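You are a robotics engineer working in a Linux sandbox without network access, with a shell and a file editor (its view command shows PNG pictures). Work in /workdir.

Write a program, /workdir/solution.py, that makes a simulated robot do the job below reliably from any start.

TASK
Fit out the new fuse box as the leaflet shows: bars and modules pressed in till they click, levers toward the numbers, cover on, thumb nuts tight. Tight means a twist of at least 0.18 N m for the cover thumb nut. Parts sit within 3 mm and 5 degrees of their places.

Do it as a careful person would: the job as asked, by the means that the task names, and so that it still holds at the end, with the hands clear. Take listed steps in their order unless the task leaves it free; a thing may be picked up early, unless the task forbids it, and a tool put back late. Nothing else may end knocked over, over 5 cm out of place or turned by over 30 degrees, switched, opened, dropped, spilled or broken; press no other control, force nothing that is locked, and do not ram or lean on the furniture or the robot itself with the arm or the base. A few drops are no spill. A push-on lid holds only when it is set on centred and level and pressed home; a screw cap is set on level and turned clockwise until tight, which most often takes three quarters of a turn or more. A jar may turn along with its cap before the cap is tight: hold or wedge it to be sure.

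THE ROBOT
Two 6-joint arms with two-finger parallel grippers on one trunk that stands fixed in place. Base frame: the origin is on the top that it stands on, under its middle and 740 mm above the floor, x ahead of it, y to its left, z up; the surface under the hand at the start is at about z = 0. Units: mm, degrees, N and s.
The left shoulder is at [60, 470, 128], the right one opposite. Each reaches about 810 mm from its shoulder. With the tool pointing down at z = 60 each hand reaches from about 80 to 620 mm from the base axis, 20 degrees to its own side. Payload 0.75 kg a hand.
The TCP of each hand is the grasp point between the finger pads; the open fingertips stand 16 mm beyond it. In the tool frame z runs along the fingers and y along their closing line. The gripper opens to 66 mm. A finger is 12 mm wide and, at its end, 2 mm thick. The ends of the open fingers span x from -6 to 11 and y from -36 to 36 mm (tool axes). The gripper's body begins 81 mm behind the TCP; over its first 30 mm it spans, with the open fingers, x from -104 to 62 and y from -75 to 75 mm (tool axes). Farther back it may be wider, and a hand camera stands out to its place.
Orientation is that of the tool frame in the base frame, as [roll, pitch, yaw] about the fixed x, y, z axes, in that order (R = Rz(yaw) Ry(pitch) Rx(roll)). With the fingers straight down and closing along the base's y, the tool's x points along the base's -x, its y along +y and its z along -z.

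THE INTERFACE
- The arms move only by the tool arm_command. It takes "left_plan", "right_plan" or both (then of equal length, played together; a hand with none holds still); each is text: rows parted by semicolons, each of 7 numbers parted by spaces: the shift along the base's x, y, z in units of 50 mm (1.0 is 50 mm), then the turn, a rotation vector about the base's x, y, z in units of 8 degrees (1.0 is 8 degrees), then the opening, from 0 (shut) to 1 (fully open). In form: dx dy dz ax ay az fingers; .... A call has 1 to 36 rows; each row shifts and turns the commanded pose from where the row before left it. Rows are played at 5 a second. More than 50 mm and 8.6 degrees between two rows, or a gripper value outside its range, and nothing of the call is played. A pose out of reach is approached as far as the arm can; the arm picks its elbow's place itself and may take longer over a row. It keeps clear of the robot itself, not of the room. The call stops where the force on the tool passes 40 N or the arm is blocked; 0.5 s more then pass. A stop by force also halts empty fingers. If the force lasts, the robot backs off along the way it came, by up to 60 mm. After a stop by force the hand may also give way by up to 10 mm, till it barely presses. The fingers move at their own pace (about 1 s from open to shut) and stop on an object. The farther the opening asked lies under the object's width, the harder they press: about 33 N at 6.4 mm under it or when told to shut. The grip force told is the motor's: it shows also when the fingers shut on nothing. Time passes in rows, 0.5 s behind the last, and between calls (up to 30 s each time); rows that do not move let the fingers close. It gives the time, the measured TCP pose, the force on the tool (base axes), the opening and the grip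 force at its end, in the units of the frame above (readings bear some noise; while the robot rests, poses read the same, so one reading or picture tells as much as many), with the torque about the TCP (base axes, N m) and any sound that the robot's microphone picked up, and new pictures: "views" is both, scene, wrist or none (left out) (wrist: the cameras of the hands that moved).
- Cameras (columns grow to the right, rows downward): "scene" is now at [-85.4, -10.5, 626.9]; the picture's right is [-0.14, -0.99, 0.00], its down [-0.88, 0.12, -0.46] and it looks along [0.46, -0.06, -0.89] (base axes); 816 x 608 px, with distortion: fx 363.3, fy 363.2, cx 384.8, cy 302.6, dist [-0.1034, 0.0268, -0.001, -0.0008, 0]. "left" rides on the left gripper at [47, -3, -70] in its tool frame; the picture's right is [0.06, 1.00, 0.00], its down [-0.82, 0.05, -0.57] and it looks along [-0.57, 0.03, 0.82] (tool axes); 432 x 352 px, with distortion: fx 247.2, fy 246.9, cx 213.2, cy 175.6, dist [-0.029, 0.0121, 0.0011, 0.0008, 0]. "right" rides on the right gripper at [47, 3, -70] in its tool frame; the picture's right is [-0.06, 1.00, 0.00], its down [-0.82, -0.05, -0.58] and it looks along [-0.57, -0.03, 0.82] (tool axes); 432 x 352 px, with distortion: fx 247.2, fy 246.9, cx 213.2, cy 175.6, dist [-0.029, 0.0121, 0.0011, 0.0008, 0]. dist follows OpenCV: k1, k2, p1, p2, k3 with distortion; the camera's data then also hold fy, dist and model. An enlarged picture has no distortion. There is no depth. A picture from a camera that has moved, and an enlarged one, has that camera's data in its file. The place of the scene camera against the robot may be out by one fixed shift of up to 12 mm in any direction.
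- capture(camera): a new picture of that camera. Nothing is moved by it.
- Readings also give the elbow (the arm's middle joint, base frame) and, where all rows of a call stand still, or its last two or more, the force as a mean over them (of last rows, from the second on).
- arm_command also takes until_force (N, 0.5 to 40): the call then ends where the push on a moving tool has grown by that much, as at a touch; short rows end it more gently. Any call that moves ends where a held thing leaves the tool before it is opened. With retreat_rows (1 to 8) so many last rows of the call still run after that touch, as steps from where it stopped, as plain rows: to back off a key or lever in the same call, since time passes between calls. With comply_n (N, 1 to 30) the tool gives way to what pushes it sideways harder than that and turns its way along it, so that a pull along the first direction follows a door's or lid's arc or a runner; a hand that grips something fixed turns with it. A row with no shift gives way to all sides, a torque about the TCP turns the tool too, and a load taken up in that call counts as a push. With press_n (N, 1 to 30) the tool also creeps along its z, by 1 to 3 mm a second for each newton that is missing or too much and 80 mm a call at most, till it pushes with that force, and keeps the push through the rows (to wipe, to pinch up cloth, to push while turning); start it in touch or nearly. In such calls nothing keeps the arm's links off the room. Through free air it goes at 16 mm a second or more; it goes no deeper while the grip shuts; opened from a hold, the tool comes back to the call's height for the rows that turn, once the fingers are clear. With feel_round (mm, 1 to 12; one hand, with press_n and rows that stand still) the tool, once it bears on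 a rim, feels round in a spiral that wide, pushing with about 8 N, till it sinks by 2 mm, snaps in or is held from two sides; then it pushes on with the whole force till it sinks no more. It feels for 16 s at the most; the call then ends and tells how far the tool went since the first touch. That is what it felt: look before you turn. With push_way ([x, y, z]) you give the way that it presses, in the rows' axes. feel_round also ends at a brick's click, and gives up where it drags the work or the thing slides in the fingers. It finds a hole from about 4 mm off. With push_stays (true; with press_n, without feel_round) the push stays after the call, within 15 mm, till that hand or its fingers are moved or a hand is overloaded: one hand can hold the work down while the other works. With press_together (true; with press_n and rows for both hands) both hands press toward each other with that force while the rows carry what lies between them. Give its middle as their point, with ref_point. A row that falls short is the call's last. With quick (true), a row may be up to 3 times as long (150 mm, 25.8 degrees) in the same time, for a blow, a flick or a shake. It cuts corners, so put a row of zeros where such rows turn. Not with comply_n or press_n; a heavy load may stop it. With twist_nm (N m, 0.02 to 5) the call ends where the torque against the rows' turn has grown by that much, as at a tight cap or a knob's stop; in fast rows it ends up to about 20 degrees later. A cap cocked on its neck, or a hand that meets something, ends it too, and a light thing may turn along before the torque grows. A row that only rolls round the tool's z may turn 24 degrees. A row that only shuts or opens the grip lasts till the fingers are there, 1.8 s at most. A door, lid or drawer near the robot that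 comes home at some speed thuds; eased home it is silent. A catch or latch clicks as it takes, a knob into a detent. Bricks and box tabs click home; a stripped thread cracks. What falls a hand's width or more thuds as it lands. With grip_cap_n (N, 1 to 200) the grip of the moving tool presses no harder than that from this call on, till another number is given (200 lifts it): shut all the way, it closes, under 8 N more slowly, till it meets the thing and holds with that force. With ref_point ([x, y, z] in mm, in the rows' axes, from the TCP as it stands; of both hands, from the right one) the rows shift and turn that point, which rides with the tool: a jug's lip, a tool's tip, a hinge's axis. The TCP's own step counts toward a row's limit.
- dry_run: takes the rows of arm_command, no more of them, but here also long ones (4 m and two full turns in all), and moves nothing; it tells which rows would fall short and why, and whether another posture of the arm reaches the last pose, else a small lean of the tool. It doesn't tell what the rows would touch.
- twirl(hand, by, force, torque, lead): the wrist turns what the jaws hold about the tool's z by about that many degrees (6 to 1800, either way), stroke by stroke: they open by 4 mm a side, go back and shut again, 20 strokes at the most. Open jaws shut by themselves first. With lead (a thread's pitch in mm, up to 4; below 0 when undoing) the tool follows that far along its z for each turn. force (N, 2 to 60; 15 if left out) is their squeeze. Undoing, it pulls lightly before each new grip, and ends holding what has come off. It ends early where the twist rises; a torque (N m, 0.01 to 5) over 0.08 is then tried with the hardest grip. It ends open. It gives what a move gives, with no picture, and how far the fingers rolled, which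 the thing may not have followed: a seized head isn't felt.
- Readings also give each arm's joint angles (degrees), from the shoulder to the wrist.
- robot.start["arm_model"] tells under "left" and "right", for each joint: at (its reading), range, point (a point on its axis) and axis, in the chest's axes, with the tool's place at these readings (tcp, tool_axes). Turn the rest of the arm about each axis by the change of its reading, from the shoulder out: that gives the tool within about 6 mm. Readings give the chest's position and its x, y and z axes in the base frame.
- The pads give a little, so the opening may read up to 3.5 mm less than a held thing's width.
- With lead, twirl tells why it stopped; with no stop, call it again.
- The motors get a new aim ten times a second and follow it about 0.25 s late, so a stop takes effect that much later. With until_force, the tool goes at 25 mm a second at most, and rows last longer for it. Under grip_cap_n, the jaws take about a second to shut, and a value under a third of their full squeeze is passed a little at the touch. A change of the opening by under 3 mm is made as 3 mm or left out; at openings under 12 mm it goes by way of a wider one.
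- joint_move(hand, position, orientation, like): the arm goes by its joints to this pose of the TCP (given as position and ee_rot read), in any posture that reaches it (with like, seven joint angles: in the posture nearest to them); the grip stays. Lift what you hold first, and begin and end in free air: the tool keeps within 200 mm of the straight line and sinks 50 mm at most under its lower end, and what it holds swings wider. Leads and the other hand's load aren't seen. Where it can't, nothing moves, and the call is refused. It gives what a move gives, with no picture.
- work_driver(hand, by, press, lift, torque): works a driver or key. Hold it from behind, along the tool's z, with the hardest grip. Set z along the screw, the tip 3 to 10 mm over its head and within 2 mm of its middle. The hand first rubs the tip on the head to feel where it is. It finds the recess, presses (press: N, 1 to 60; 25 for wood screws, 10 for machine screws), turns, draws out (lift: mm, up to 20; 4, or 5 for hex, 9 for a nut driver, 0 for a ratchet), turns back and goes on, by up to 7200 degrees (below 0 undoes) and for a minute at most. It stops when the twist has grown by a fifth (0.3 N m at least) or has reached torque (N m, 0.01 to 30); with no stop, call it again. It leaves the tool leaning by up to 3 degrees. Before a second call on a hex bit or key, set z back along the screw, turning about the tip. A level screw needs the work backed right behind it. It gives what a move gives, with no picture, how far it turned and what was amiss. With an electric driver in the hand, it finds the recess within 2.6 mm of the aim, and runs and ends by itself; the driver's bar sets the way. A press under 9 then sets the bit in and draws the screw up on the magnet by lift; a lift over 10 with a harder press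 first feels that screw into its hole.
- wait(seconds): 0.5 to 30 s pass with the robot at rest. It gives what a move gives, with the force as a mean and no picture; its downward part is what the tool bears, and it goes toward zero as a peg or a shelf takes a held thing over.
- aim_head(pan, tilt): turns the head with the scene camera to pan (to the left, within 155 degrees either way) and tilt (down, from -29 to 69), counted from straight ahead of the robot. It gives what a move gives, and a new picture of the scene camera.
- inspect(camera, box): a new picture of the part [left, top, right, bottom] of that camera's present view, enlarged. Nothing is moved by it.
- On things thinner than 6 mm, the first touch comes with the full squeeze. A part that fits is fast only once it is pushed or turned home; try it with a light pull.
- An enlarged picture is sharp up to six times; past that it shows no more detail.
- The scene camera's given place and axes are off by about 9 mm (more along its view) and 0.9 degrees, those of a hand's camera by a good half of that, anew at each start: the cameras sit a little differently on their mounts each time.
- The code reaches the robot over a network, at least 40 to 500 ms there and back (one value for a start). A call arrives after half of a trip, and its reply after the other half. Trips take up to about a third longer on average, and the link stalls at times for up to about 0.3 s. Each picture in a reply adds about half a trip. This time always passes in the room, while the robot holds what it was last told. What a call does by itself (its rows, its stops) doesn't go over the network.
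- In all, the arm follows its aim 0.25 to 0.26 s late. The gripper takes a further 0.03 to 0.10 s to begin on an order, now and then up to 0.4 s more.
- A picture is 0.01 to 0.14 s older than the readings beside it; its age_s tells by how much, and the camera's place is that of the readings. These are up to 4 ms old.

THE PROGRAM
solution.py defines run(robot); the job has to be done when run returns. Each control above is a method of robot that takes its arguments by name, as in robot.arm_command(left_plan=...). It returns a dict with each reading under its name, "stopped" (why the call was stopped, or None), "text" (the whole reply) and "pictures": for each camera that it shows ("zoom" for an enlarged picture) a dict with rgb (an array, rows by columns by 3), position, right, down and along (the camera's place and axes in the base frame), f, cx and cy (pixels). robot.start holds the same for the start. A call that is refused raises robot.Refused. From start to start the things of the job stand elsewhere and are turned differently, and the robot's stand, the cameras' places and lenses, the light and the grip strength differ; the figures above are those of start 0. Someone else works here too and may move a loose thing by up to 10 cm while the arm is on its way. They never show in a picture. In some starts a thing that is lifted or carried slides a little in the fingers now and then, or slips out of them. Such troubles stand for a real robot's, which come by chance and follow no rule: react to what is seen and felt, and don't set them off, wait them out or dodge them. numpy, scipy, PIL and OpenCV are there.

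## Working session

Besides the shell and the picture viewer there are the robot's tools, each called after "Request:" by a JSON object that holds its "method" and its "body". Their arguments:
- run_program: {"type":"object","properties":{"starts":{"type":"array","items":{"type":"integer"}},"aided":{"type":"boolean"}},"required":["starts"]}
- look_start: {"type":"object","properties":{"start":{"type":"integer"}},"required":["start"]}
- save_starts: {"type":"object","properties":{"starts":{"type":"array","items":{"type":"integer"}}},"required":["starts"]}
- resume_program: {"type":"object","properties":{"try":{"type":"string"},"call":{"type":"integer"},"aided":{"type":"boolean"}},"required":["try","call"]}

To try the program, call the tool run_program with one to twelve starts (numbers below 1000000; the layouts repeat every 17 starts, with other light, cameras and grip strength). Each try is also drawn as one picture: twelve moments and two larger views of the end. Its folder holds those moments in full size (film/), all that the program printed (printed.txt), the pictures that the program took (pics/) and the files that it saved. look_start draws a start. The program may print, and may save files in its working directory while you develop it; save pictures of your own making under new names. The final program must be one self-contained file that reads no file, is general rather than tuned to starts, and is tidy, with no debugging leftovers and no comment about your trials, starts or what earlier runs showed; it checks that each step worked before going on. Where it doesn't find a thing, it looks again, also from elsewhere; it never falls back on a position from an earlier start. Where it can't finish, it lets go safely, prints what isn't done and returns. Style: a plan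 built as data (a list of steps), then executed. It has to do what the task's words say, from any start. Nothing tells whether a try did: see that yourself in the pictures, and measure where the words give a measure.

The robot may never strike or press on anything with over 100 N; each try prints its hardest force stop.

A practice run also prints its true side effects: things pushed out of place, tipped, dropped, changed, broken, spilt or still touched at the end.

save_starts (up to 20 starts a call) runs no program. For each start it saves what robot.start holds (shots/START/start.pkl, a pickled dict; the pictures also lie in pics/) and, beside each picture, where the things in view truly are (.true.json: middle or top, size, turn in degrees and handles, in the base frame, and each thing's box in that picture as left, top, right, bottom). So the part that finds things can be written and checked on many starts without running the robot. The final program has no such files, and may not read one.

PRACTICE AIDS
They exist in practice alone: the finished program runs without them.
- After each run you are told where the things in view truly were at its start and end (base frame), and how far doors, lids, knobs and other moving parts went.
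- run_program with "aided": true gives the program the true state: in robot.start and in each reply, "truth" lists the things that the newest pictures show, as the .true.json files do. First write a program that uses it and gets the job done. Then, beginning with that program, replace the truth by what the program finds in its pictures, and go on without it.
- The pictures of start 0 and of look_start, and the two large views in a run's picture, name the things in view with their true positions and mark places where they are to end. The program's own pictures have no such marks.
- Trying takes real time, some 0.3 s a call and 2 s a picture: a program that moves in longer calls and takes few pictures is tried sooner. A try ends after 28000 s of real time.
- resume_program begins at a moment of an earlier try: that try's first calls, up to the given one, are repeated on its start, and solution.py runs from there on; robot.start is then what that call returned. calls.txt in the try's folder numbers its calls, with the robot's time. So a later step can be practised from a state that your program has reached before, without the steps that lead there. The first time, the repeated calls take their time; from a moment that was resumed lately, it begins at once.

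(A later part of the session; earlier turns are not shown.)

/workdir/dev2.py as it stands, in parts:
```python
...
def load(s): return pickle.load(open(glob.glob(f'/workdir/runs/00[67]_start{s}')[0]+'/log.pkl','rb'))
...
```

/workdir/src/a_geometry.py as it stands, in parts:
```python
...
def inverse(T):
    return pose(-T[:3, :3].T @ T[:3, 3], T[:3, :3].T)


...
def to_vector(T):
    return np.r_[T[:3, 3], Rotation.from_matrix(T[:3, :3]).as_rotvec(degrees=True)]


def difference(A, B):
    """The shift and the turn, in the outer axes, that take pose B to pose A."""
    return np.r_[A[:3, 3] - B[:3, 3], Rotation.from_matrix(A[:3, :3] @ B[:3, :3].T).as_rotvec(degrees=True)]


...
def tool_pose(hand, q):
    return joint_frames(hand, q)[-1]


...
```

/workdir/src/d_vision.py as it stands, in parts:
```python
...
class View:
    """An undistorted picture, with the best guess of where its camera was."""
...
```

```bash
cd /workdir; cat src/a_geometry.py src/b_shapes.py
```

```text
import itertools
import re

import cv2
import numpy as np
from scipy.optimize import least_squares
from scipy.spatial import ConvexHull
from scipy.spatial.transform import Rotation

# ---------------------------------------------------------------------------
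# Poses: 4 x 4 matrices, in millimetres and degrees
# ---------------------------------------------------------------------------

UP = np.array([0.0, 0.0, 1.0])


def pose(position=(0, 0, 0), rotation=None):
    T = np.eye(4)
    T[:3, 3] = position
    if rotation is not None:
        T[:3, :3] = rotation
    return T


def shift(x=0.0, y=0.0, z=0.0):
    return pose((x, y, z))


def turn(axis, degrees):
    """A turn about axis 0, 1 or 2."""
    c, s = np.cos(np.radians(degrees)), np.sin(np.radians(degrees))
    i, j = (axis + 1) % 3, (axis + 2) % 3
    T = np.eye(4)
    T[i, i], T[i, j], T[j, i], T[j, j] = c, -s, s, c
    return T


def inverse(T):
    return pose(-T[:3, :3].T @ T[:3, 3], T[:3, :3].T)


def apply(T, points):
    return np.asarray(points, float) @ T[:3, :3].T + T[:3, 3]


def from_vector(v):
    """The pose with shift v[:3] and rotation vector v[3:]."""
    return pose(v[:3], cv2.Rodrigues(np.radians(np.asarray(v[3:], float)))[0])


def to_vector(T):
    return np.r_[T[:3, 3], Rotation.from_matrix(T[:3, :3]).as_rotvec(degrees=True)]


def difference(A, B):
    """The shift and the turn, in the outer axes, that take pose B to pose A."""
    return np.r_[A[:3, 3] - B[:3, 3], Rotation.from_matrix(A[:3, :3] @ B[:3, :3].T).as_rotvec(degrees=True)]


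def moved(T, v):
    """Pose T after a shift and a turn about its own origin, both in the outer axes."""
    return pose(T[:3, 3] + v[:3], from_vector(v)[:3, :3] @ T[:3, :3])


def raised(T, height):
    return shift(z=height) @ T


def heading(T, axis=0):
    return np.degrees(np.arctan2(T[1, axis], T[0, axis]))


def wrap(degrees):
    return (degrees + 180.0) % 360.0 - 180.0


def size(v):
    return float(np.linalg.norm(v))


def unit(v):
    return v / (np.linalg.norm(v, axis=-1, keepdims=True) + 1e-12)


# ---------------------------------------------------------------------------
# Arm kinematics. Joints: waist, shoulder, elbow, forearm roll, wrist, hand roll
# ---------------------------------------------------------------------------

HANDS = ("left", "right")
SHOULDER = {"left": np.array([60.0, 470.0, 128.0]), "right": np.array([60.0, -470.0, 128.0])}
UPPER_ARM, ELBOW_OFFSET, FOREARM, HAND_LENGTH = 300.0, 60.0, 300.0, 199.7
JOINT_LOW = np.array([-150.0, -75.0, 24.0, -115.0, 18.0, -166.0])
JOINT_HIGH = np.array([150.0, 66.0, 150.0, 115.0, 120.0, 166.0])


def joint_frames(hand, q):
    """Frames after each of the six joints, and the tool's."""
    steps = [pose(SHOULDER[hand]) @ turn(2, q[0]), turn(1, q[1]),
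             shift(ELBOW_OFFSET, 0, UPPER_ARM) @ turn(1, q[2]), turn(2, q[3]),
             shift(z=FOREARM) @ turn(1, q[4]), turn(2, q[5]), shift(z=HAND_LENGTH)]
    return list(itertools.accumulate(steps, np.matmul))


def tool_pose(hand, q):
    return joint_frames(hand, q)[-1]


def joints_for(hand, T):
    """Joint angles for a tool pose, with the elbow up; None when it is too far."""
    wrist = T[:3, 3] - HAND_LENGTH * T[:3, 2] - SHOULDER[hand]
    upper, far = np.hypot(UPPER_ARM, ELBOW_OFFSET), size(wrist)
    if not 60.0 < far < upper + FOREARM:
        return None
    line = np.arctan2(np.hypot(wrist[0], wrist[1]), wrist[2])
    first = line - np.arccos((upper ** 2 + far ** 2 - FOREARM ** 2) / (2 * upper * far))
    second = line + np.arccos((FOREARM ** 2 + far ** 2 - upper ** 2) / (2 * FOREARM * far))
    waist, shoulder = np.arctan2(wrist[1], wrist[0]), first - np.arctan2(ELBOW_OFFSET, UPPER_ARM)
    M = (turn(2, np.degrees(waist)) @ turn(1, np.degrees(second))).T @ T
    return np.degrees([waist, shoulder, second - shoulder, np.arctan2(M[1, 2], M[0, 2]),
                       np.arccos(np.clip(M[2, 2], -1, 1)), np.arctan2(M[2, 1], -M[2, 0])])


def joint_margin(q):
    """Degrees left to the nearest limit."""
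    return -1e3 if q is None else float(np.minimum(q - JOINT_LOW, JOINT_HIGH - q).min())


# ---------------------------------------------------------------------------
# Shapes: rigid things made of convex, coloured pieces
# ---------------------------------------------------------------------------

COLOURS = {"table": (215, 175, 120), "wood": (190, 148, 95), "white": (220, 220, 220), "grey": (198, 198, 196),
           "floor": (165, 167, 167), "steel": (118, 121, 121), "copper": (130, 70, 48), "brass": (170, 125, 35),
           "dark": (42, 42, 44), "red": (200, 48, 48), "yellow": (215, 180, 40), "blue": (50, 100, 200),
           "orange": (215, 115, 40), "green": (70, 160, 70), "purple": (110, 50, 160), "slate": (135, 142, 152)}


def loft(colour, *levels):
    """A convex piece through rectangles (x0, x1, y0, y1, z)."""
    return np.array([(x, y, z) for x0, x1, y0, y1, z in levels for x in (x0, x1) for y in (y0, y1)], float), colour


def block(colour, x0, x1, y0, y1, z0, z1):
    return loft(colour, (x0, x1, y0, y1, z0), (x0, x1, y0, y1, z1))


def rod(colour, x, y, radius, z0, z1, sides=18):
    angles = np.linspace(0, 2 * np.pi, sides, endpoint=False)
    return np.array([(x + radius * np.cos(a), y + radius * np.sin(a), z) for a in angles for z in (z0, z1)]), colour


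class Shape:
    """Planes for ray casting, and samples of the edges and faces for matching with pictures."""

    def __init__(self, pieces, spacing=2.0):
        self.pieces = pieces
        self.vertices = np.vstack([v for v, _ in pieces])
        self.low, self.high = self.vertices.min(0), self.vertices.max(0)
        self.middle = (self.low + self.high) / 2
        planes, edges, first = [], [], 0
        for index, (vertices, _) in enumerate(pieces):
            hull = ConvexHull(vertices)
            faces, face_of = np.unique(hull.equations.round(4) + 0.0, axis=0, return_inverse=True)
            planes.append(faces)
            for a, neighbours in enumerate(hull.neighbors):
                for b in neighbours:
                    if a < b and face_of[a] != face_of[b]:
                        i, j = np.intersect1d(hull.simplices[a], hull.simplices[b])
                        count = max(1, int(round(size(vertices[i] - vertices[j]) / spacing)))
                        edges += [(index, first + i, first + j, (k + 0.5) / count, *faces[face_of[a], :3],
                                   *faces[face_of[b], :3]) for k in range(count)]
            first += len(vertices)
        self.planes = np.vstack(planes).astype(np.float32)
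        self.first_plane = np.cumsum([0] + [len(p) for p in planes[:-1]])
        self.plane_piece = np.repeat(np.arange(len(planes)), [len(p) for p in planes])
        self.colours = np.array([colour for _, colour in pieces])
        self.rgb = np.array([COLOURS[colour] for _, colour in pieces], float)
        self.keep_real_edges(np.array(edges))

    def keep_real_edges(self, edges):
        """Drops edges that are buried, or where pieces of one colour merge into each other."""
        piece, i, j = edges[:, :3].astype(int).T
        points = self.vertices[i] + edges[:, 3:4] * (self.vertices[j] - self.vertices[i])
        first, second = edges[:, 4:7], edges[:, 7:10]
        cosine = np.sum(first * second, 1, keepdims=True)
        on_first, on_second = unit(first * cosine - second), unit(second * cosine - first)
        over_first = self.piece_at(points + 0.3 * on_first + 0.05 * first)
        over_second = self.piece_at(points + 0.3 * on_second + 0.05 * second)
        other = np.maximum(over_first, over_second)
        keep = ((over_first < 0) | (over_second < 0)) & ((other < 0) | (self.colours[other] != self.colours[piece]))
        self.edge_source = edges[keep, 1:4]
        self.edge_points = points[keep]
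        self.edge_ways = unit(self.vertices[j] - self.vertices[i])[keep]
        self.edge_normals = np.stack([first, second], 1)[keep]
        self.edge_sharp = cosine[keep, 0] < 0.9
        self.edge_colours = self.colours[piece[keep]]

    def gaps(self, points):
        """For each point and piece, how far the point lies outside it (negative inside)."""
        heights = np.asarray(points, np.float32) @ self.planes[:, :3].T + self.planes[:, 3]
        return np.maximum.reduceat(heights, self.first_plane, axis=1)

    def piece_at(self, points):
        gaps = self.gaps(points)
        return np.where(gaps.min(1) < 0, gaps.argmin(1), -1)

    def cast(self, origin, rays):
        """Where rays first meet the shape, in ray lengths (inf for a miss), and on which plane."""
        rays = np.asarray(rays, np.float32)
        depth, plane = np.full(len(rays), np.inf), np.zeros(len(rays), int)
        with np.errstate(divide="ignore", invalid="ignore"):
            ends = (np.array([self.low, self.high])[:, None] - origin) / rays
        near = np.flatnonzero(np.maximum(ends.min(0).max(1), 0) <= ends.max(0).min(1) + 1e-4)
        if len(near):
            rate = self.planes[:, :3] @ rays[near].T
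            rate[np.abs(rate) < 1e-6] = 1e-6
            reach = -(self.planes[:, :3] @ np.float32(origin) + self.planes[:, 3])[:, None] / rate
            inward, outward = np.where(rate < 0, reach, np.float32(0)), np.where(rate > 0, reach, np.float32(np.inf))
            spans = list(zip(self.first_plane, [*self.first_plane[1:], len(self.planes)]))
            enter = np.array([inward[a:b].max(0) for a, b in spans])
            enter[enter >= np.array([outward[a:b].min(0) for a, b in spans])] = np.inf
            depth[near] = enter.min(0)
            plane[near] = np.where(self.plane_piece[:, None] == enter.argmin(0), inward, -1).argmax(0)
        return depth, plane
```

```bash
cd /workdir; cat src/d_vision.py
```

```text
# ---------------------------------------------------------------------------
# Pictures, and fitting shapes to them
# ---------------------------------------------------------------------------

def camera_pose(picture):
    axes = np.column_stack([picture["right"], picture["down"], picture["along"]])
    return pose(picture["position"], Rotation.from_matrix(axes).as_matrix())


def tone_of(rgb):
    return np.log(np.asarray(rgb, np.float32) + 40.0)


class View:
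    """An undistorted picture, with the best guess of where its camera was."""

    def __init__(self, picture, T=None):
        self.rgb = np.ascontiguousarray(picture["rgb"])
        self.height, self.width = self.rgb.shape[:2]
        self.f, self.centre = picture["f"], np.array([picture["cx"], picture["cy"]])
        self.T = camera_pose(picture) if T is None else T
        self.tone = cv2.GaussianBlur(tone_of(self.rgb), (0, 0), 0.8)
        self.slope_maps = {}

    def slopes(self, blur):
        if blur not in self.slope_maps:
            smooth = cv2.GaussianBlur(self.tone, (0, 0), blur)
            self.slope_maps[blur] = cv2.Sobel(smooth, -1, 1, 0) / 8, cv2.Sobel(smooth, -1, 0, 1) / 8
        return self.slope_maps[blur]

    def project(self, points):
        local = (points - self.T[:3, 3]) @ self.T[:3, :3]
        return self.centre + self.f * local[..., :2] / np.maximum(local[..., 2:], 1.0)

    def rays(self, pixels):
        flat = (np.asarray(pixels, float) - self.centre) / self.f
        return np.concatenate([flat, np.ones(flat.shape[:-1] + (1,))], -1) @ self.T[:3, :3].T

    def on_plane(self, pixels, height):
        rays = self.rays(pixels)
        return self.T[:3, 3] + rays * (height - self.T[2, 3]) / np.minimum(rays[..., 2:], -1e-3)

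    def shows(self, pixels, border=2):
        return np.all((pixels > border) & (pixels < np.array([self.width, self.height]) - 1 - border), -1)

    def hidden(self, points, things, slack=0.8):
        """Which points lie behind any of the things, each a shape and its pose."""
        rays = points - self.T[:3, 3]
        limit = 1.0 - slack / np.linalg.norm(rays, axis=1)
        behind = np.zeros(len(points), bool)
        for shape, T in things:
            behind |= shape.cast(apply(inverse(T), self.T[:3, 3]), rays @ T[:3, :3])[0] < limit
        return behind

    def expected_tones(self, pixels, things):
        """The tones that the things on the table should give these pixels."""
        rays, nearest = self.rays(pixels), np.full(len(pixels), np.inf)
        rgb = np.tile(np.array(COLOURS["table"], float), (len(pixels), 1))
        for shape, T in things:
            depth, plane = shape.cast(apply(inverse(T), self.T[:3, 3]), rays @ T[:3, :3])
            front = depth < nearest
            shade = 0.78 + 0.22 * (shape.planes[plane[front], :3] @ T[2, :3])
            rgb[front], nearest[front] = shape.rgb[shape.plane_piece[plane[front]]] * shade[:, None], depth[front]
        return tone_of(rgb)


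def sample(image, pixels):
    """Interpolated values of an image at an (n, m, 2) array of pixels."""
    return cv2.remap(image, pixels.astype(np.float32), None, cv2.INTER_LINEAR, borderMode=cv2.BORDER_REPLICATE)


def visible_edges(view, shape, T, others=(), most=900):
    """Indices of the shape's edge samples that the view should show."""
    eye = apply(inverse(T), view.T[:3, 3])
    facing = np.einsum("nij,nj->ni", shape.edge_normals, unit(eye - shape.edge_points))
    points = apply(T, shape.edge_points)
    outline = (facing.max(1) > 0) & (facing.min(1) <= 0)
    index = np.flatnonzero((outline | ((facing.min(1) > 0) & shape.edge_sharp)) & view.shows(view.project(points), 3))
    index = index[::1 + len(index) // (2 * most)]
    return index[~view.hidden(points[index], [(shape, T), *others])] if len(index) else index


def agreement(step, expected, faint):
    """How much a step in tone looks like an edge with the expected step, from 0 to 1."""
    squared = np.sum(step * step, -1)
    lean = np.sum(step * expected, -1) / np.sqrt(squared + 1e-8) - 0.35 * np.linalg.norm(expected, axis=-1)
    return squared / (squared + faint ** 2) * np.clip(0.55 + lean / 0.15, 0, 1)


class Outline:
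    """The edges of a thing that a view should show, and the step in tone across each."""

    def __init__(self, view, shape, T, others=(), most=500):
        self.view, self.index = view, visible_edges(view, shape, T, others, most)
        self.local, self.ways = shape.edge_points[self.index], shape.edge_ways[self.index]
        self.place(T)
        sides = np.vstack([self.pixels + 0.7 * self.normals, self.pixels - 0.7 * self.normals])
        tones = view.expected_tones(sides, [(shape, T), *others]).reshape(2, -1, 3)
        self.steps = tones[0] - tones[1]
        self.offsets = self.strengths = None

    def place(self, T):
        points = apply(T, self.local)
        self.pixels = self.view.project(points)
        self.along = unit(self.view.project(points + self.ways @ T[:3, :3].T * 0.2) - self.pixels)
        self.normals = self.along[:, ::-1] * (1, -1)

    def search(self, T, reach):
        """Finds the candidate edges within `reach` pixels across each sample."""
        self.place(T)
        steps = np.arange(-reach - 2, reach + 2.01, 0.5)
        line = self.pixels[:, None] + steps[:, None] * self.normals[:, None]
        profile = sum(sample(self.view.tone, line + side * self.along[:, None]) for side in (-1.5, 0, 1.5)) / 3
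        change = profile[:, 2:] - profile[:, :-2]
        slope = np.linalg.norm(change, axis=2)
        before, here, after = slope[:, :-4], slope[:, 2:-2], slope[:, 4:]
        peak = (here >= slope[:, 1:-3]) & (here > slope[:, 3:-1])
        self.offsets = steps[3:-3] + np.clip((after - before) / (2 * (2 * here - before - after) + 1e-6), -0.5, 0.5)
        self.strengths = peak * agreement(change[:, 2:-2], self.steps[:, None], 0.04)

    def match(self, T, spread):
        """Distances to the most likely edges, their weights, and the rates by a small move of the thing."""
        points = apply(T, self.local)
        now = np.sum((self.view.project(points) - self.pixels) * self.normals, 1)
        distance = self.offsets - now[:, None]
        weight = self.strengths * np.exp(-0.5 * (distance / spread) ** 2)
        best = (np.arange(len(points)), weight.argmax(1))
        local = (points - self.view.T[:3, 3]) @ self.view.T[:3, :3]
        rate = np.c_[self.normals, -np.sum(self.normals * local[:, :2], 1) / local[:, 2]] * self.view.f / local[:, 2:]
        rate = rate @ self.view.T[:3, :3].T
        return distance[best], weight[best], np.c_[rate, np.radians(np.cross(points - T[:3, 3], rate))]


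class Fit:
    """A fitted pose, how well it is known, and the share of its edges that were found."""

    def __init__(self, T, information, quality, count):
        self.T, self.information, self.quality, self.count = T, information, quality, count


def fit_edges(views, shape, T, prior, others=(), reaches=(8, 4, 2), expected=None):
    """Moves the shape from T till its edges meet those of the views.

    prior is the information matrix of the pose `expected` (T unless given)."""
    expected = T if expected is None else expected
    information, quality, count = np.zeros((6, 6)), 0.0, 0
    for stage, reach in enumerate(reaches):
        if stage % 2 == 0:
            searches = [s for s in (Outline(v, shape, T, others) for v in views) if len(s.index)]
        if not searches:
            return Fit(T, np.zeros((6, 6)), 0.0, 0)
        for outline in searches:
            outline.search(T, reach)
        for spread in np.geomspace(reach / 1.5, max(reach / 4, 0.8), 4):
            distance, weight, rate = (np.concatenate(part) for part in zip(*(s.match(T, spread) for s in searches)))
            count = len(weight)
            scaled = weight / (0.3 * spread ** 2) / max(1.0, count / 80.0)
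            information = rate.T @ (rate * scaled[:, None])
            pull = rate.T @ (scaled * distance) + prior @ difference(expected, T)
            T = moved(T, np.linalg.solve(information + prior, pull))
            quality = float(weight.mean())
    return Fit(T, information, quality, count)


def spreads(*sigmas, axes=None):
    """The information matrix for these standard errors of shift and turn, along the given axes."""
    R = np.kron(np.eye(2), np.eye(3) if axes is None else axes[:3, :3])
    return R @ np.diag(1.0 / np.square(sigmas)) @ R.T


def hunt(view, shape, T, prior, others=(), seed=0):
    """The pose near T, within the prior's spread, whose edges agree best with the view; by a narrowing search."""
    outline = Outline(view, shape, T, others, 110)
    if len(outline.index) < 12:
        return T
    random = np.random.default_rng(seed)
    arms = outline.local @ T[:3, :3].T
    normals = outline.normals[None, :, :, None].astype(np.float32)
    moves = random.standard_normal((700, 6)) @ np.linalg.cholesky(np.linalg.inv(prior)).T
    for blur in (3.0, 2.4, 1.8, 1.4, 1.0, 1.0):
        slopes = view.slopes(blur)
        turns = Rotation.from_rotvec(moves[:, 3:], degrees=True).as_matrix()
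        pixels = view.project(arms @ turns.transpose(0, 2, 1) + (T[:3, 3] + moves[:, None, :3]))
        change = sample(slopes[0], pixels) * normals[:, :, 0] + sample(slopes[1], pixels) * normals[:, :, 1]
        score = agreement(change, outline.steps, 0.07 / blur).mean(1) - 0.002 * np.sum(moves @ prior * moves, 1)
        best = moves[np.argsort(-score)[:16]]
        moves = np.vstack([best, np.repeat(best, 20, 0) + 0.5 * random.standard_normal((320, 16)) / 4 @ (best - best.mean(0))])
    return moved(T, best[0])
```

```bash
cd /workdir; cat dev1.py dev2.py dev3.py t2.py t3.py t4.py
```

```text
exec(open('/workdir/src/a_geometry.py').read())
import pickle
def rd(r,h): return pose(r[h+'_position'],Rotation.from_euler('xyz',r[h+'_ee_rot'],degrees=True).as_matrix())
def rq(r,h):
    q=np.array(r[h+'_joint angles'])[[0,1,3,4,5,6]]
    return q*(np.array([-1,1,1,-1,1,-1]) if h=='left' else 1)
DOWN=turn(1,180)
def fmt(rows): return ';'.join(' '.join('%.5f'%v for v in r) for r in rows)
class Arm:
    def __init__(s,robot,h):
        s.robot=robot;s.h=h;s.r=robot.start;s.T=rd(s.r,h);s.g=min(1,s.r[h+'_gripper_width']/66)
    def torows(s,Ts,g=None,hold=0):
        g=s.g if g is None else g; s.g=g
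        rows=[]
        for T in Ts:
            d=difference(T,s.T); s.T=T; rows.append(list(d[:3]/50)+list(d[3:]/8)+[g])
        return rows+[[0]*6+[g]]*hold
    def jrows(s,T,g=None,hold=0,step=45,ang=8):
        q0=joints_for(s.h,s.T);q1=joints_for(s.h,T) if np.ndim(T)==2 else np.array(T,float)
        assert joint_margin(q1)>-5,q1
        for n in range(1,200):
            Ts=[tool_pose(s.h,q0+(q1-q0)*k/n) for k in range(n+1)]
            D=np.array([difference(a,b) for a,b in zip(Ts[1:],Ts)])
            if np.linalg.norm(D[:,:3],axis=1).max()<step and np.linalg.norm(D[:,3:],axis=1).max()<ang: break
        return s.torows(Ts[1:],g,hold)
    def lrows(s,T,g=None,hold=0,step=30,ang=7):
        d=difference(T,s.T);n=int(max(1,np.ceil(size(d[:3])/step),np.ceil(size(d[3:])/ang)))
        return s.torows([moved(s.T,d*k/n) for k in range(1,n+1)],g,hold)
    def play(s,rows,**kw):
        for i in range(0,len(rows),36):
            s.r=s.robot.arm_command(**{s.h+'_plan':fmt(rows[i:i+36])},**kw)
            if s.r['stopped']: print('stopped',s.r['stopped']);break
        return s.r
    def jgo(s,T,g=None,hold=0,**kw): return s.play(s.jrows(T,g,hold),**kw)
    def go(s,T,g=None,hold=0,step=30,**kw): return s.play(s.lrows(T,g,hold,step),**kw)
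    def meas(s): return rd(s.r,s.h)
    def show(s,tag=''):
        T=s.meas()
        print(tag,s.r['time_s'],'pos',T[:3,3],'err',np.round(difference(T,s.T),1),'F',s.r[s.h+'_force'],'w',s.r[s.h+'_gripper_width'],s.r['stopped'] or '')
from dev0 import proj,boxat
def both(robot,a,b,ra,rb):
    n=max(len(ra),len(rb));ra=ra+[[0]*6+[a.g]]*(n-len(ra));rb=rb+[[0]*6+[b.g]]*(n-len(rb))
    for i in range(0,n,36):
        a.r=b.r=robot.arm_command(**{a.h+'_plan':fmt(ra[i:i+36]),b.h+'_plan':fmt(rb[i:i+36])})
def park(robot,L,R):
    ra=L.jrows([joints_for('left',L.T)[0],-15,80,0,105,0]);rb=R.jrows([joints_for('right',R.T)[0],-15,80,0,105,0])
    ra+=L.jrows([80,-15,80,0,105,0]);rb+=R.jrows([-80,-15,80,0,105,0])
    both(robot,L,R,ra,rb)
from dev1 import *
import glob
from mont import mont
def load(s): return pickle.load(open(glob.glob(f'/workdir/runs/00[67]_start{s}')[0]+'/log.pkl','rb'))
def ortho(pic,T,xr,yr,z,res=4,grid=10):
    xs=np.arange(xr[0],xr[1],1/res);ys=np.arange(yr[1],yr[0],-1/res)
    X,Y=np.meshgrid(xs,ys);P=apply(T,np.c_[X.ravel(),Y.ravel(),np.full(X.size,z)])
    uv=proj(pic,P).astype(np.float32).reshape(X.shape+(2,))
    im=cv2.remap(pic['rgb'][:,:,::-1].copy(),uv[...,0],uv[...,1],cv2.INTER_CUBIC)
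    o=im.copy()
    for x in np.arange(np.ceil(xr[0]/grid)*grid,xr[1],grid):
        u=int(round((x-xr[0])*res));cv2.line(o,(u,0),(u,im.shape[0]),(0,0,255),1)
        if x%(2*grid)==0: cv2.putText(im,'%d'%x,(u+1,12),0,0.4,(255,0,0),1);cv2.putText(o,'%d'%x,(u+1,12),0,0.4,(255,0,0),1)
    for y in np.arange(np.ceil(yr[0]/grid)*grid,yr[1],grid):
        v=int(round((yr[1]-y)*res));cv2.line(o,(0,v),(im.shape[1],v),(0,0,255),1)
        if y%(2*grid)==0: cv2.putText(im,'%d'%y,(1,v-1),0,0.4,(255,0,0),1);cv2.putText(o,'%d'%y,(1,v-1),0,0.4,(255,0,0),1)
    return cv2.addWeighted(im,0.75,o,0.25,0)
import os;os.environ['OPENBLAS_NUM_THREADS']='1'
from dev2 import *
exec(open('/workdir/src/b_shapes.py').read())
exec(open('/workdir/src/d_vision.py').read())
def draw(view,things,scale=2,crop=None,others=()):
    im=cv2.resize(view.rgb[:,:,::-1],None,fx=scale,fy=scale,interpolation=cv2.INTER_CUBIC)
    for k,(sh,T) in enumerate(things):
        idx=visible_edges(view,sh,T,[t for t in things if t[1] is not T]+list(others),most=5000)
        uv=view.project(apply(T,sh.edge_points[idx]))
        for u,v in (uv+0.5)*scale-0.5: cv2.circle(im,(int(u*16),int(v*16)),12,[(255,0,255),(0,255,0),(255,128,0),(0,0,255)][k%4],-1,cv2.LINE_AA,4)
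    if crop is not None:
        sh,T=things[0];uv=view.project(apply(T,sh.vertices))*scale;a=np.maximum(uv.min(0)-crop,0).astype(int);b=(uv.max(0)+crop).astype(int)
        im=im[a[1]:b[1],a[0]:b[0]]
    return im
def coarse(view,sh,T,R=40,others=()):
    idx=visible_edges(view,sh,T,others,300);P=apply(T,sh.edge_points[idx]);uv=view.project(P)
    al=unit(view.project(P+sh.edge_ways[idx]@T[:3,:3].T*0.2)-uv);n=al[:,::-1]*(1,-1)
    t=cv2.GaussianBlur(view.tone,(0,0),1.5);gx=cv2.Sobel(t,-1,1,0)/8;gy=cv2.Sobel(t,-1,0,1)/8
    S=np.stack(np.meshgrid(np.arange(-R,R+1,2),np.arange(-R,R+1,2)),-1).reshape(-1,2)
    px=uv[:,None]+S;g=np.linalg.norm(sample(gx,px)*n[:,0,None,None]+sample(gy,px)*n[:,1,None,None],axis=2)
    sc=(g*g/(g*g+0.015**2)).mean(0);s=S[sc.argmax()]
    d=(P.mean(0)-view.T[:3,3])@view.T[:3,2]
    return pose(view.T[:3,:3]@np.r_[s*d/view.f,0])@T,sc.max()
def shapefit(build,P,views,Ts,priors,fixed=(),rounds=(6,4,3,2,2),spacing=1.5,psig=2.0,oth=None):
    P=dict(P);K=[k for k in P if k not in fixed];exp=list(Ts);Ts=list(Ts);P0=dict(P)
    G=lambda p:type('G',(),p)
    for reach in rounds:
        sh=Shape(build(G(P)),spacing);i=sh.edge_source[:,0].astype(int);j=sh.edge_source[:,1].astype(int);t=sh.edge_source[:,2:3]
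        dP=[]
        for k in K:
            V=np.vstack([v for v,_ in build(G({**P,k:P[k]+0.01}))]);dP.append((V[i]+t*(V[j]-V[i])-sh.edge_points)/0.01)
        dP=np.array(dP);S=[Outline(v,sh,T,o,1500) for v,T,o in zip(views,Ts,oth or [()]*len(Ts))];[s.search(T,reach) for s,T in zip(S,Ts)]
        for spread in np.geomspace(reach/1.5,max(reach/4,0.8),5):
            n=len(K);H=np.zeros((n+6*len(Ts),)*2);g=np.zeros(len(H));H[:n,:n]=np.eye(n)/psig**2;g[:n]=[(P0[k]-P[k])/psig**2 for k in K];Q=[]
            for m,(s,T) in enumerate(zip(S,Ts)):
                d,w,J=s.match(T,spread);Jp=np.einsum('knj,nj->nk',dP[:,s.index]@T[:3,:3].T,J[:,:3])
                J=np.c_[Jp,J];ix=np.r_[:n,n+6*m:n+6*m+6];ww=w/spread**2/3;Q.append(w.mean())
                H[np.ix_(ix,ix)]+=J.T@(J*ww[:,None]);g[ix]+=J.T@(ww*d)
                H[np.ix_(ix[n:],ix[n:])]+=priors[m];g[ix[n:]]+=priors[m]@difference(exp[m],T)
            x=np.linalg.solve(H,g)
            for k,v in zip(K,x): P[k]+=v
            for m,s in enumerate(S):
                Ts[m]=moved(Ts[m],x[n+6*m:n+6*m+6]);s.local=s.local+np.einsum('k,knj->nj',x[:n],dP[:,s.index])
    sd=np.sqrt(np.diag(np.linalg.inv(H)))
    print(' '.join(f'{k}={P[k]:.2f}({s:.2f})' for k,s in zip(K,sd)));print('q',np.round(Q,2))
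    return P,Ts,Shape(build(G(P)),spacing)
cv2.setNumThreads(1)
from dev3 import *
P0=dict(hb=17.7,ex=135,ey=98,wx=117.3,wy=82,wz=37.3,wt=2.5,px=104.2,py=59.3,pz=71,sx=98.1,sy=-61.2,fz=23,rx=100,ry0=-18.1,ry1=15.9,rz=31.5,bx=81,by0=23.7,by1=32.7,bz=33.8,bt=0.8,h0=8.1,h1=84.3,hy0=51.2,hy1=72.1,hz=40.9,ht=2.5,hf=34,pr=6,sr=7,tr=3,st=83)
def build(g):
    p=[block('wood',-g.ex,g.ex,-g.ey,g.ey,0,g.hb),block('floor',-g.wx+g.wt,g.wx-g.wt,-g.wy+g.wt,g.wy-g.wt,g.hb,g.fz)]
    def frame(x0,x1,y0,y1,t,z0,z1): return [block('white',x0,x1,y0,y0+t,z0,z1),block('white',x0,x1,y1-t,y1,z0,z1),block('white',x0,x0+t,y0+t,y1-t,z0,z1),block('white',x1-t,x1,y0+t,y1-t,z0,z1)]
    p+=frame(-g.wx,g.wx,-g.wy,g.wy,g.wt,g.hb,g.wz)
    p+=[block('steel',-g.rx,g.rx,g.ry0,g.ry1,g.fz,g.rz)]
    for s in(-1,1):
        a,b=sorted((s*g.h0,s*g.h1));p+=frame(a,b,g.hy0,g.hy1,g.ht,g.hf,g.hz)+[block('white',a,b,g.hy0,g.hy1,g.fz,g.hf)]
        p+=[rod('white',s*g.px,g.py,g.pr,g.fz,g.pz),rod('white',s*g.sx,g.sy,g.sr,g.fz,g.pz),rod('brass',s*g.sx,g.sy,g.tr,g.pz,g.st,14)]
    for x in np.linspace(-g.bx,g.bx,10): p.append(block('copper',x-g.bt,x+g.bt,g.by0,g.by1,g.fz,g.bz))
    return p
sh=Shape(build(type('G',(),P0)),2)
views=[];Ts=[]
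for s in range(17,27):
    t,z=load(s)['zoom'][0];v=View(z);T=shift(*t['centre'][:2],0)@turn(2,t['yaw'])
    T,sc=coarse(v,sh,T,70)
    f=fit_edges([v],sh,T,spreads(20,20,20,1.5,1.5,1.5),reaches=(14,10,7,4))
    print(s,round(sc,2),round(f.quality,2),difference(f.T,shift(*t['centre'][:2],0)@turn(2,t['yaw'])).round(1));views.append(v);Ts.append(f.T)
P,Ts,sh=shapefit(build,P0,views,Ts,[spreads(20,20,20,3,3,3)]*len(Ts),fixed=('ex',),rounds=(8,6,5,4,3,2,2),psig=1.5)
pickle.dump((P,Ts),open('basefit.pkl','wb'))
cv2.imwrite('view/a.png',draw(views[5],[(sh,Ts[5])],2.4,20))
from dev3 import *
src=open('t2.py').read();exec(src[src.index('P0=dict'):src.index('sh=Shape')])
P,_=pickle.load(open('basefit.pkl','rb'));P['st']=83
sh=Shape(build(type('G',(),P)),2.5)
def fingers(w,m=0): return Shape([loft('dark',(-3.5-m,8.5+m,*sorted((s*(w/2-m),s*(w/2+2+m))),16+m),(-18-m,26+m,*sorted((s*(w/2+1-m),s*(w/2+24+m))),-35),(-18-m,28+m,*sorted((s*(w/2+1-m),s*(w/2+24+m))),-60)) for s in(-1,1)],5)
F=fingers(66,3)
out=[]
for s in (27,30,31):
    L=pickle.load(open(f'runs/008_start{s}/log.pkl','rb'));t=L['truth'][0];B=shift(*t['centre'][:2],0)@turn(2,t['yaw'])
    for k,(h,r,cmd,p) in enumerate(L['wrist']):
        v=View(p);oth=[(F,rd(r,h))];best=None
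        for a in (0,-3,3):
            if a==0: T,sc=coarse(v,sh,B,44,oth)
            T1=hunt(v,sh,T,spreads(4,4,4,2,2,2.5),oth,seed=a+3)
            f=fit_edges([v],sh,T1,spreads(15,15,15,4,4,4),oth,reaches=(6,4,3,2))
            if best is None or f.quality>best.quality: best=f
            if best.quality>0.55: break
        f=best;cam=B@inverse(f.T)@v.T
        e=difference(cam,v.T)
        if s==30 and k%6==0: print(s,k,h,round(f.quality,2),f.count,e.round(1),rq(r,h).round())
        out.append(dict(s=s,h=h,r=r,cmd=cmd,p=p,T=f.T,q=f.quality,n=f.count,info=f.information,B=B))
pickle.dump(out,open('wristfit.pkl','wb'))
print(np.percentile([o['q'] for o in out],[0,2,5,10,25,50,75,100]).round(2))
mont([draw(View(o['p']),[(sh,o['T']),(F,rd(o['r'],o['h']))]) for o in out[90:170:20]],'view/a.png',2)
from dev3 import *
src=open('t2.py').read();exec(src[src.index('P0=dict'):src.index('sh=Shape')])
src=open('t3.py').read();exec(src[src.index('def fingers'):src.index('out=[]')])
P,Ts=pickle.load(open('basefit.pkl','rb'));P['st']=83
out=pickle.load(open('wristfit.pkl','rb'))
sel=[o for o in out if o['q']>0.5][::4]
views=[View(o['p']) for o in sel];oth=[[(F,rd(o['r'],o['h']))] for o in sel];T2=[o['T'] for o in sel]
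for s,T in zip(range(17,27),Ts):
    if s!=23: views.append(View(load(s)['zoom'][0][1]));oth.append(());T2.append(T)
P['bx']=81
P,T2,sh=shapefit(build,P,views,T2,[spreads(20,20,20,3,3,3)]*len(T2),fixed=('bx',),rounds=(5,4,3,2,2),psig=1.5,oth=oth)
pickle.dump((P,Ts),open('basefit.pkl','wb'))
```

```bash
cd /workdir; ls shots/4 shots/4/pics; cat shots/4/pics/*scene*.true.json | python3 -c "
import json,sys
d=json.load(sys.stdin)
print(type(d))
for t in (d if isinstance(d,list) else d['things']): print(t)
"; cat dev0.py; cat solution.py
```

```text
shots/4:
pics
start.pkl

shots/4/pics:
000_left.json
000_left.png
000_left.true.json
000_right.json
000_right.png
000_right.true.json
000_scene.json
000_scene.png
000_scene.true.json
<class 'dict'>
{'name': 'fuse box base', 'centre': [253.0, -214.0, 42.0], 'size': [270.0, 196.0, 83.0], 'yaw': -86.0, 'tilt': 0, 'foot_top_z': [0.0, 83.0], 'box': [306, 220, 484, 365]}
{'name': 'fuse box cover', 'centre': [215.0, 108.0, 31.0], 'size': [242.0, 172.0, 62.0], 'yaw': -99.0, 'tilt': 0, 'foot_top_z': [0.0, 62.0], 'box': [148, 305, 314, 451]}
{'name': 'neutral terminal bar', 'centre': [522.0, 136.0, 7.0], 'size': [70.0, 14.0, 23.0], 'yaw': 110.0, 'tilt': 90, 'foot_top_z': [0.0, 14.0], 'box': [160, 237, 197, 266]}
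{'name': 'earth terminal bar', 'centre': [402.0, 98.0, 7.0], 'size': [70.0, 14.0, 23.0], 'yaw': 84.0, 'tilt': 90, 'foot_top_z': [0.0, 14.0], 'box': [191, 279, 231, 302]}
{'name': 'main switch', 'centre': [361.0, -425.0, 37.0], 'size': [35.0, 81.0, 74.0], 'yaw': -93.0, 'tilt': 0, 'foot_top_z': [0.0, 74.0], 'box': [444, 183, 480, 230]}
{'name': 'earth leakage switch', 'centre': [404.0, -602.0, 18.0], 'size': [35.0, 81.0, 74.0], 'yaw': 88.0, 'tilt': 90, 'foot_top_z': [0.0, 35.0], 'box': [500, 150, 544, 190]}
{'name': 'circuit breaker', 'centre': [367.0, -520.0, 37.0], 'size': [17.0, 81.0, 74.0], 'yaw': -80.0, 'tilt': 0, 'foot_top_z': [0.0, 74.0], 'box': [480, 169, 516, 211]}
{'name': 'circuit breaker', 'centre': [216.0, -399.0, 37.0], 'size': [17.0, 81.0, 74.0], 'yaw': -101.0, 'tilt': 0, 'foot_top_z': [0.0, 74.0], 'box': [476, 239, 506, 288]}
{'name': 'circuit breaker', 'centre': [275.0, -634.0, 37.0], 'size': [17.0, 81.0, 74.0], 'yaw': -105.0, 'tilt': 0, 'foot_top_z': [0.0, 74.0], 'box': [550, 181, 581, 226]}
{'name': 'circuit breaker', 'centre': [266.0, -511.0, 37.0], 'size': [17.0, 81.0, 74.0], 'yaw': -80.0, 'tilt': 0, 'foot_top_z': [0.0, 74.0], 'box': [502, 202, 543, 247]}
{'name': 'circuit breaker', 'centre': [163.0, -568.0, 37.0], 'size': [17.0, 81.0, 74.0], 'yaw': -57.0, 'tilt': 0, 'foot_top_z': [0.0, 74.0], 'box': [551, 231, 600, 268]}
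{'name': 'blank module', 'centre': [474.0, -482.0, 9.0], 'size': [17.0, 81.0, 66.0], 'yaw': -16.0, 'tilt': 90, 'foot_top_z': [0.0, 17.0], 'box': [437, 156, 478, 185]}
{'name': 'cover thumb nut', 'centre': [390.0, 16.0, 9.0], 'size': [26.0, 25.0, 17.0], 'yaw': 57.0, 'tilt': 0, 'foot_top_z': [0.0, 17.0], 'box': [246, 270, 260, 285]}
{'name': 'cover thumb nut', 'centre': [415.0, -124.0, 9.0], 'size': [26.0, 25.0, 17.0], 'yaw': -88.0, 'tilt': 0, 'foot_top_z': [0.0, 17.0], 'box': [310, 235, 324, 249]}
{'name': 'wing nut', 'centre': [380.0, 400.0, 11.0], 'size': [40.0, 16.0, 21.0], 'yaw': -78.0, 'tilt': 0, 'foot_top_z': [0.0, 21.0], 'box': [36, 352, 61, 368]}
{'name': 'wing nut', 'centre': [440.0, 370.0, 11.0], 'size': [40.0, 16.0, 21.0], 'yaw': -70.0, 'tilt': 0, 'foot_top_z': [0.0, 21.0], 'box': [52, 318, 74, 334]}
import numpy as np, pickle
from scipy.spatial.transform import Rotation as Rot
def rot(rpy): return Rot.from_euler('xyz',rpy,degrees=True).as_matrix()
def pose(r,h): return np.array(r[h+'_position'],float), rot(r[h+'_ee_rot'])
DOWN=rot([180,0,180])
def Rz(a): return rot([0,0,a])
def Rx(a): return rot([a,0,0])
def Ry(a): return rot([0,a,0])
class Arm:
    def __init__(s,robot,h):
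        s.robot=robot;s.h=h;s.r=robot.start;s.p,s.R=pose(s.r,h);s.g=min(1,s.r[h+'_gripper_width']/66)
    def rows(s,p,R,g=None,step=35,ang=7,hold=0):
        g=s.g if g is None else g
        dp=np.array(p,float)-s.p;dr=Rot.from_matrix(R@s.R.T).as_rotvec(degrees=True)
        n=int(max(1,np.ceil(np.linalg.norm(dp)/step),np.ceil(np.linalg.norm(dr)/ang)))
        s.p=np.array(p,float);s.R=R;s.g=g
        return [list(dp/n/50)+list(dr/n/8)+[g]]*n+[[0]*6+[g]]*hold
    def play(s,rows,**kw):
        for i in range(0,len(rows),36):
            s.r=s.robot.arm_command(**{s.h+'_plan':';'.join(' '.join('%.5f'%v for v in r) for r in rows[i:i+36])},**kw)
            if s.r['stopped']: print('stopped',s.r['stopped']);break
        return s.r
    def go(s,p,R,g=None,step=35,ang=7,hold=0,**kw): return s.play(s.rows(p,R,g,step,ang,hold),**kw)
    def meas(s): return pose(s.r,s.h)
    def show(s,tag=''):
        p,R=s.meas()
        print(tag,s.r['time_s'],'pos',p,'err',np.round(p-s.p,1),np.round(Rot.from_matrix(R@s.R.T).as_rotvec(degrees=True),1),'F',s.r[s.h+'_force'],'w',s.r[s.h+'_gripper_width'],s.r['stopped'] or '')
def proj(pic,P):
    P=np.atleast_2d(P)-pic['position'];z=P@pic['along'];x=P@pic['right']/z;y=P@pic['down']/z
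    if 'dist' in pic:
        k1,k2,p1,p2,_=pic['dist'];r2=x*x+y*y;k=1+k1*r2+k2*r2*r2
        x,y=x*k+2*p1*x*y+p2*(r2+2*x*x),y*k+p1*(r2+2*y*y)+2*p2*x*y
    return np.c_[x*pic['f']+pic['cx'],y*pic.get('fy',pic['f'])+pic['cy']]
def boxat(pic,P,half):
    u,v=proj(pic,P)[0];H,W=pic['rgb'].shape[:2];hv=half*H/W
    u=np.clip(u,half,W-half);v=np.clip(v,hv,H-hv)
    return [int(u-half),int(v-hv),int(u+half),int(v+hv)]
import sys; sys.path.insert(0,'/workdir')
from dev1 import *
def run(robot):
    A={h:Arm(robot,h) for h in HANDS}
    park(robot,A['left'],A['right'])
    r=robot.capture(camera='scene'); sc=r['pictures']['scene']; out={'scene':sc,'truth':r['truth'],'start':robot.start,'zoom':[],'wrist':[],'fing':[]}
    base=out['truth'][0]; B=shift(*base['centre'][:2],0)@turn(2,base['yaw'])
    for t in out['truth'][:2]:
        out['zoom'].append((t,robot.inspect(camera='scene',box=boxat(sc,np.array(t['centre']),110*sc['f']/420))['pictures']['zoom']))
    rng=np.random.default_rng(1)
    for h,a in A.items():
        s=1 if h=='left' else -1
        a.jgo([-30*s,-15,80,0,105,0])
        n=0
        while n<22:
            lean=turn(2,rng.uniform(0,360));lean=lean@turn(1,rng.choice([0,0,15,30,40]))@inverse(lean)
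            T=pose(apply(B,[rng.uniform(-90,90),rng.uniform(-40,40),rng.uniform(135,190)]))@lean@turn(2,rng.uniform(0,360))@DOWN
            q=joints_for(h,T)
            if joint_margin(q)<5: continue
            pts=apply(T,[(x,y,z) for x in(-104,62) for y in(-75,75) for z in(-81,-130)])
            if pts[:,2].min()<125 or pts[:,0].max()>470 or pts[:,0].min()<70: continue
            cam=apply(T,[47,0,-70]);d=T[:3,:3]@np.array([-0.45,0,0.89]);hit=apply(inverse(B),cam+d*(25-cam[2])/d[2])
            if abs(hit[0])>130 or abs(hit[1])>90: continue
            n+=1
            a.jgo(T,hold=1)
            out['wrist'].append((h,a.r,a.T,robot.inspect(camera=h,box=[0,0,432,352])['pictures']['zoom']))
            if n%4==0:
                for d in ([0,0,-12],[0,0,12],[10,0,0],[-10,0,0]):
                    a.go(pose(d)@a.T,hold=1)
                    out['wrist'].append((h,a.r,a.T,robot.inspect(camera=h,box=[0,0,432,352])['pictures']['zoom']))
        a.jgo([-10*s,0,90,0,90,0])
        for g in (1,0.7,0.4,0.15):
            a.go(a.T,g,hold=4)
            out['fing'].append((h,a.r,[robot.inspect(camera=h,box=b)['pictures']['zoom'] for b in ([0,0,432,352],[108,88,324,264])]))
        a.jgo([80*s,-15,80,0,105,0],1)
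    pickle.dump(out,open('log.pkl','wb'))
```

View /workdir/start0/pics/000_scene.png

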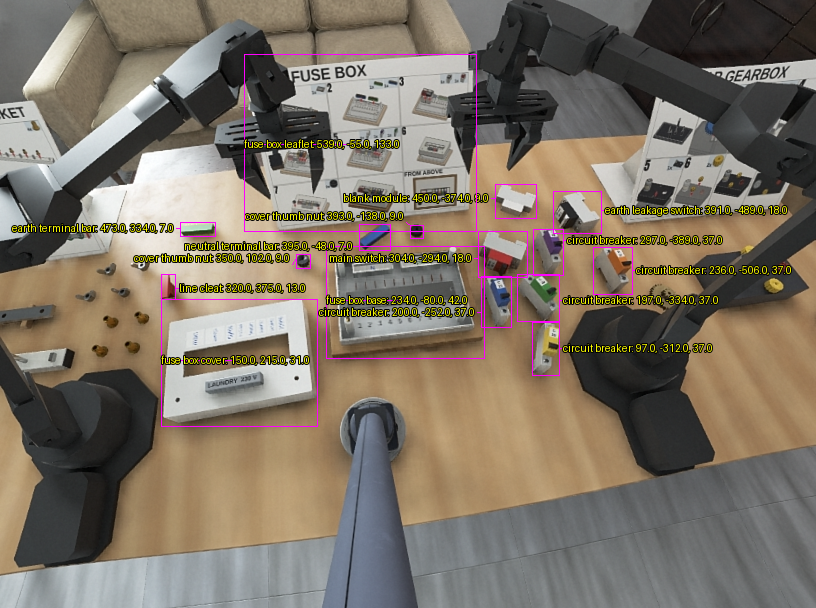

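```bash
cd /workdir; cat > t5.py <<'EOF'
from dev3 import *
P,Ts=pickle.load(open('basefit.pkl','rb'))
print({k:round(v,1) for k,v in P.items()})
EOF
python3 t5.py; sed -i "s/;P\['st'\]=83//" t3.py; time python3 t3.py
cat > t6.py <<'EOF'
from dev3 import *
out=pickle.load(open('wristfit.pkl','rb'))
rows=[]
for o in out:
    v=View(o['p']);Tr=rd(o['r'],o['h'])
    rows.append(dict(s=o['s'],h=o['h'],q=rq(o['r'],o['h']),Tr=Tr,cmd=o['cmd'],mount=inverse(Tr)@v.T,cam=v.T,T=o['T'],info=o['info'],B=o['B'],qual=o['q'],F=o['r'][o['h']+'_force']))
pickle.dump(rows,open('calib.pkl','wb'))
for r in rows[::42]: print(r['s'],r['h'],to_vector(r['mount']).round(2),np.sqrt(np.diag(np.linalg.inv(r['info']))).round(2))
for r in rows[:6]: print(to_vector(r['mount']).round(2),difference(r['Tr'],tool_pose(r['h'],r['q'])).round(2))
EOF
python3 t6.py
```

```text
{'hb': np.float64(22.4), 'ex': np.float64(134.8), 'ey': np.float64(97.9), 'wx': np.float64(116.8), 'wy': np.float64(81.7), 'wz': np.float64(43.0), 'wt': np.float64(2.6), 'px': np.float64(104.0), 'py': np.float64(60.0), 'pz': np.float64(75.6), 'sx': np.float64(98.2), 'sy': np.float64(-60.2), 'fz': np.float64(27.9), 'rx': np.float64(100.8), 'ry0': np.float64(-17.3), 'ry1': np.float64(16.5), 'rz': np.float64(33.4), 'bx': 81, 'by0': np.float64(23.9), 'by1': np.float64(34.8), 'bz': np.float64(37.2), 'bt': np.float64(0.4), 'h0': np.float64(7.9), 'h1': np.float64(84.3), 'hy0': np.float64(50.9), 'hy1': np.float64(72.4), 'hz': np.float64(45.5), 'ht': np.float64(2.7), 'hf': np.float64(34.0), 'pr': np.float64(6.1), 'sr': np.float64(7.1), 'tr': np.float64(2.8), 'st': np.float64(85.3)}
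30 0 left 0.52 475 [-10.1  -5.7   8.    0.5  -3.5  -1. ] [-68.  36.  58. -18.  66. 123.]
30 6 left 0.51 522 [-8.4 -8.6  7.9  0.6 -3.  -1. ] [-72.  40.  41.  -1. 100.  76.]
30 12 left 0.52 418 [-10.5  -0.5  -1.8  -0.4  -3.7  -1. ] [-61.  24.  82. -40.  75. -86.]
30 18 left 0.57 725 [-11.1  -5.9   8.5   0.1  -3.6  -0.6] [-74.  44.  30.  -0. 109. 121.]
30 24 left 0.55 541 [-2.7 -3.6  5.2 -1.  -2.1 -1.7] [-71.  30.  63.  -0.  88. -40.]
30 30 left 0.54 505 [-7.9 -7.8  7.7  0.6 -3.  -1.1] [-69.  38.  48.  -1.  96.  70.]
30 36 left 0.49 397 [-5.8 -8.2  4.4  0.6 -2.3 -1.2] [-67.  40.  47. -10. 107.  62.]
30 42 right 0.59 427 [ 6.2  9.7 -0.8 -3.5 -2.3  5.1] [  73.   34.   54.    0.   94. -129.]
30 48 right 0.69 531 [ 4.5 -8.7  0.7 -2.7 -2.6  5.3] [70. 30. 64.  1. 87. -2.]
30 54 right 0.64 614 [ 9.2  3.6  3.7 -3.5 -1.1  3.8] [ 76.  47.  32. -14. 111. -94.]
30 60 right 0.65 568 [-11.4   5.6  -1.3  -0.8  -3.9   5.7] [ 58.  36.  61.  38.  89. 127.]
30 66 right 0.74 582 [ 5.1 -5.1 10.3 -3.1 -1.2  4.2] [ 78.  20.  84. -28. 104. -17.]
30 72 right 0.69 444 [ -6.8 -10.2   0.8  -1.   -2.3   5.7] [60. 14. 81. 10. 97. 58.]
30 78 right 0.57 616 [-3.3 -8.  -4.1 -2.4 -2.9  5.6] [76. 23. 74. -0. 82. 70.]
[0.41 0.5  0.51 0.52 0.55 0.61 0.66 0.74]
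27 left [ 47.6   -3.49 -69.1  -28.14 -26.34  83.59] [0.18 0.17 0.4  0.25 0.2  0.07]
27 right [ 48.04   2.26 -70.13 -26.88 -28.32  90.14] [0.15 0.14 0.28 0.18 0.17 0.09]
30 left [ 47.66  -2.91 -68.87 -28.   -26.41  83.67] [0.15 0.14 0.32 0.2  0.14 0.08]
30 right [ 46.39   2.93 -69.91 -26.87 -28.46  90.26] [0.12 0.16 0.2  0.18 0.17 0.06]
31 left [ 46.45  -2.38 -69.34 -28.07 -26.41  83.57] [0.11 0.13 0.25 0.19 0.18 0.05]
31 right [ 46.56   3.08 -70.11 -26.87 -28.47  90.19] [0.16 0.13 0.27 0.13 0.28 0.07]
[ 47.6   -3.49 -69.1  -28.14 -26.34  83.59] [-0.63  0.59 -0.22  0.17  0.02  0.02]
[ 46.89  -2.98 -69.19 -28.09 -26.4   83.55] [-0.52  0.39 -0.42  0.06  0.16 -0.03]
[ 46.9   -2.58 -69.22 -28.   -26.4   83.57] [-0.35  0.42  0.41  0.1   0.03  0.01]
[ 47.61  -2.7  -69.12 -28.15 -26.41  83.55] [ 0.04  0.16 -0.19  0.02  0.03  0.04]
[ 47.61  -2.88 -69.32 -28.15 -26.37  83.62] [-0.16  0.06 -0.   -0.05 -0.04  0.07]
[ 47.65  -3.2  -69.21 -28.09 -26.38  83.58] [-0.29  0.76  0.5   0.06  0.01  0.04]
real	0m33.439s
user	0m32.075s
sys	0m1.336s
```

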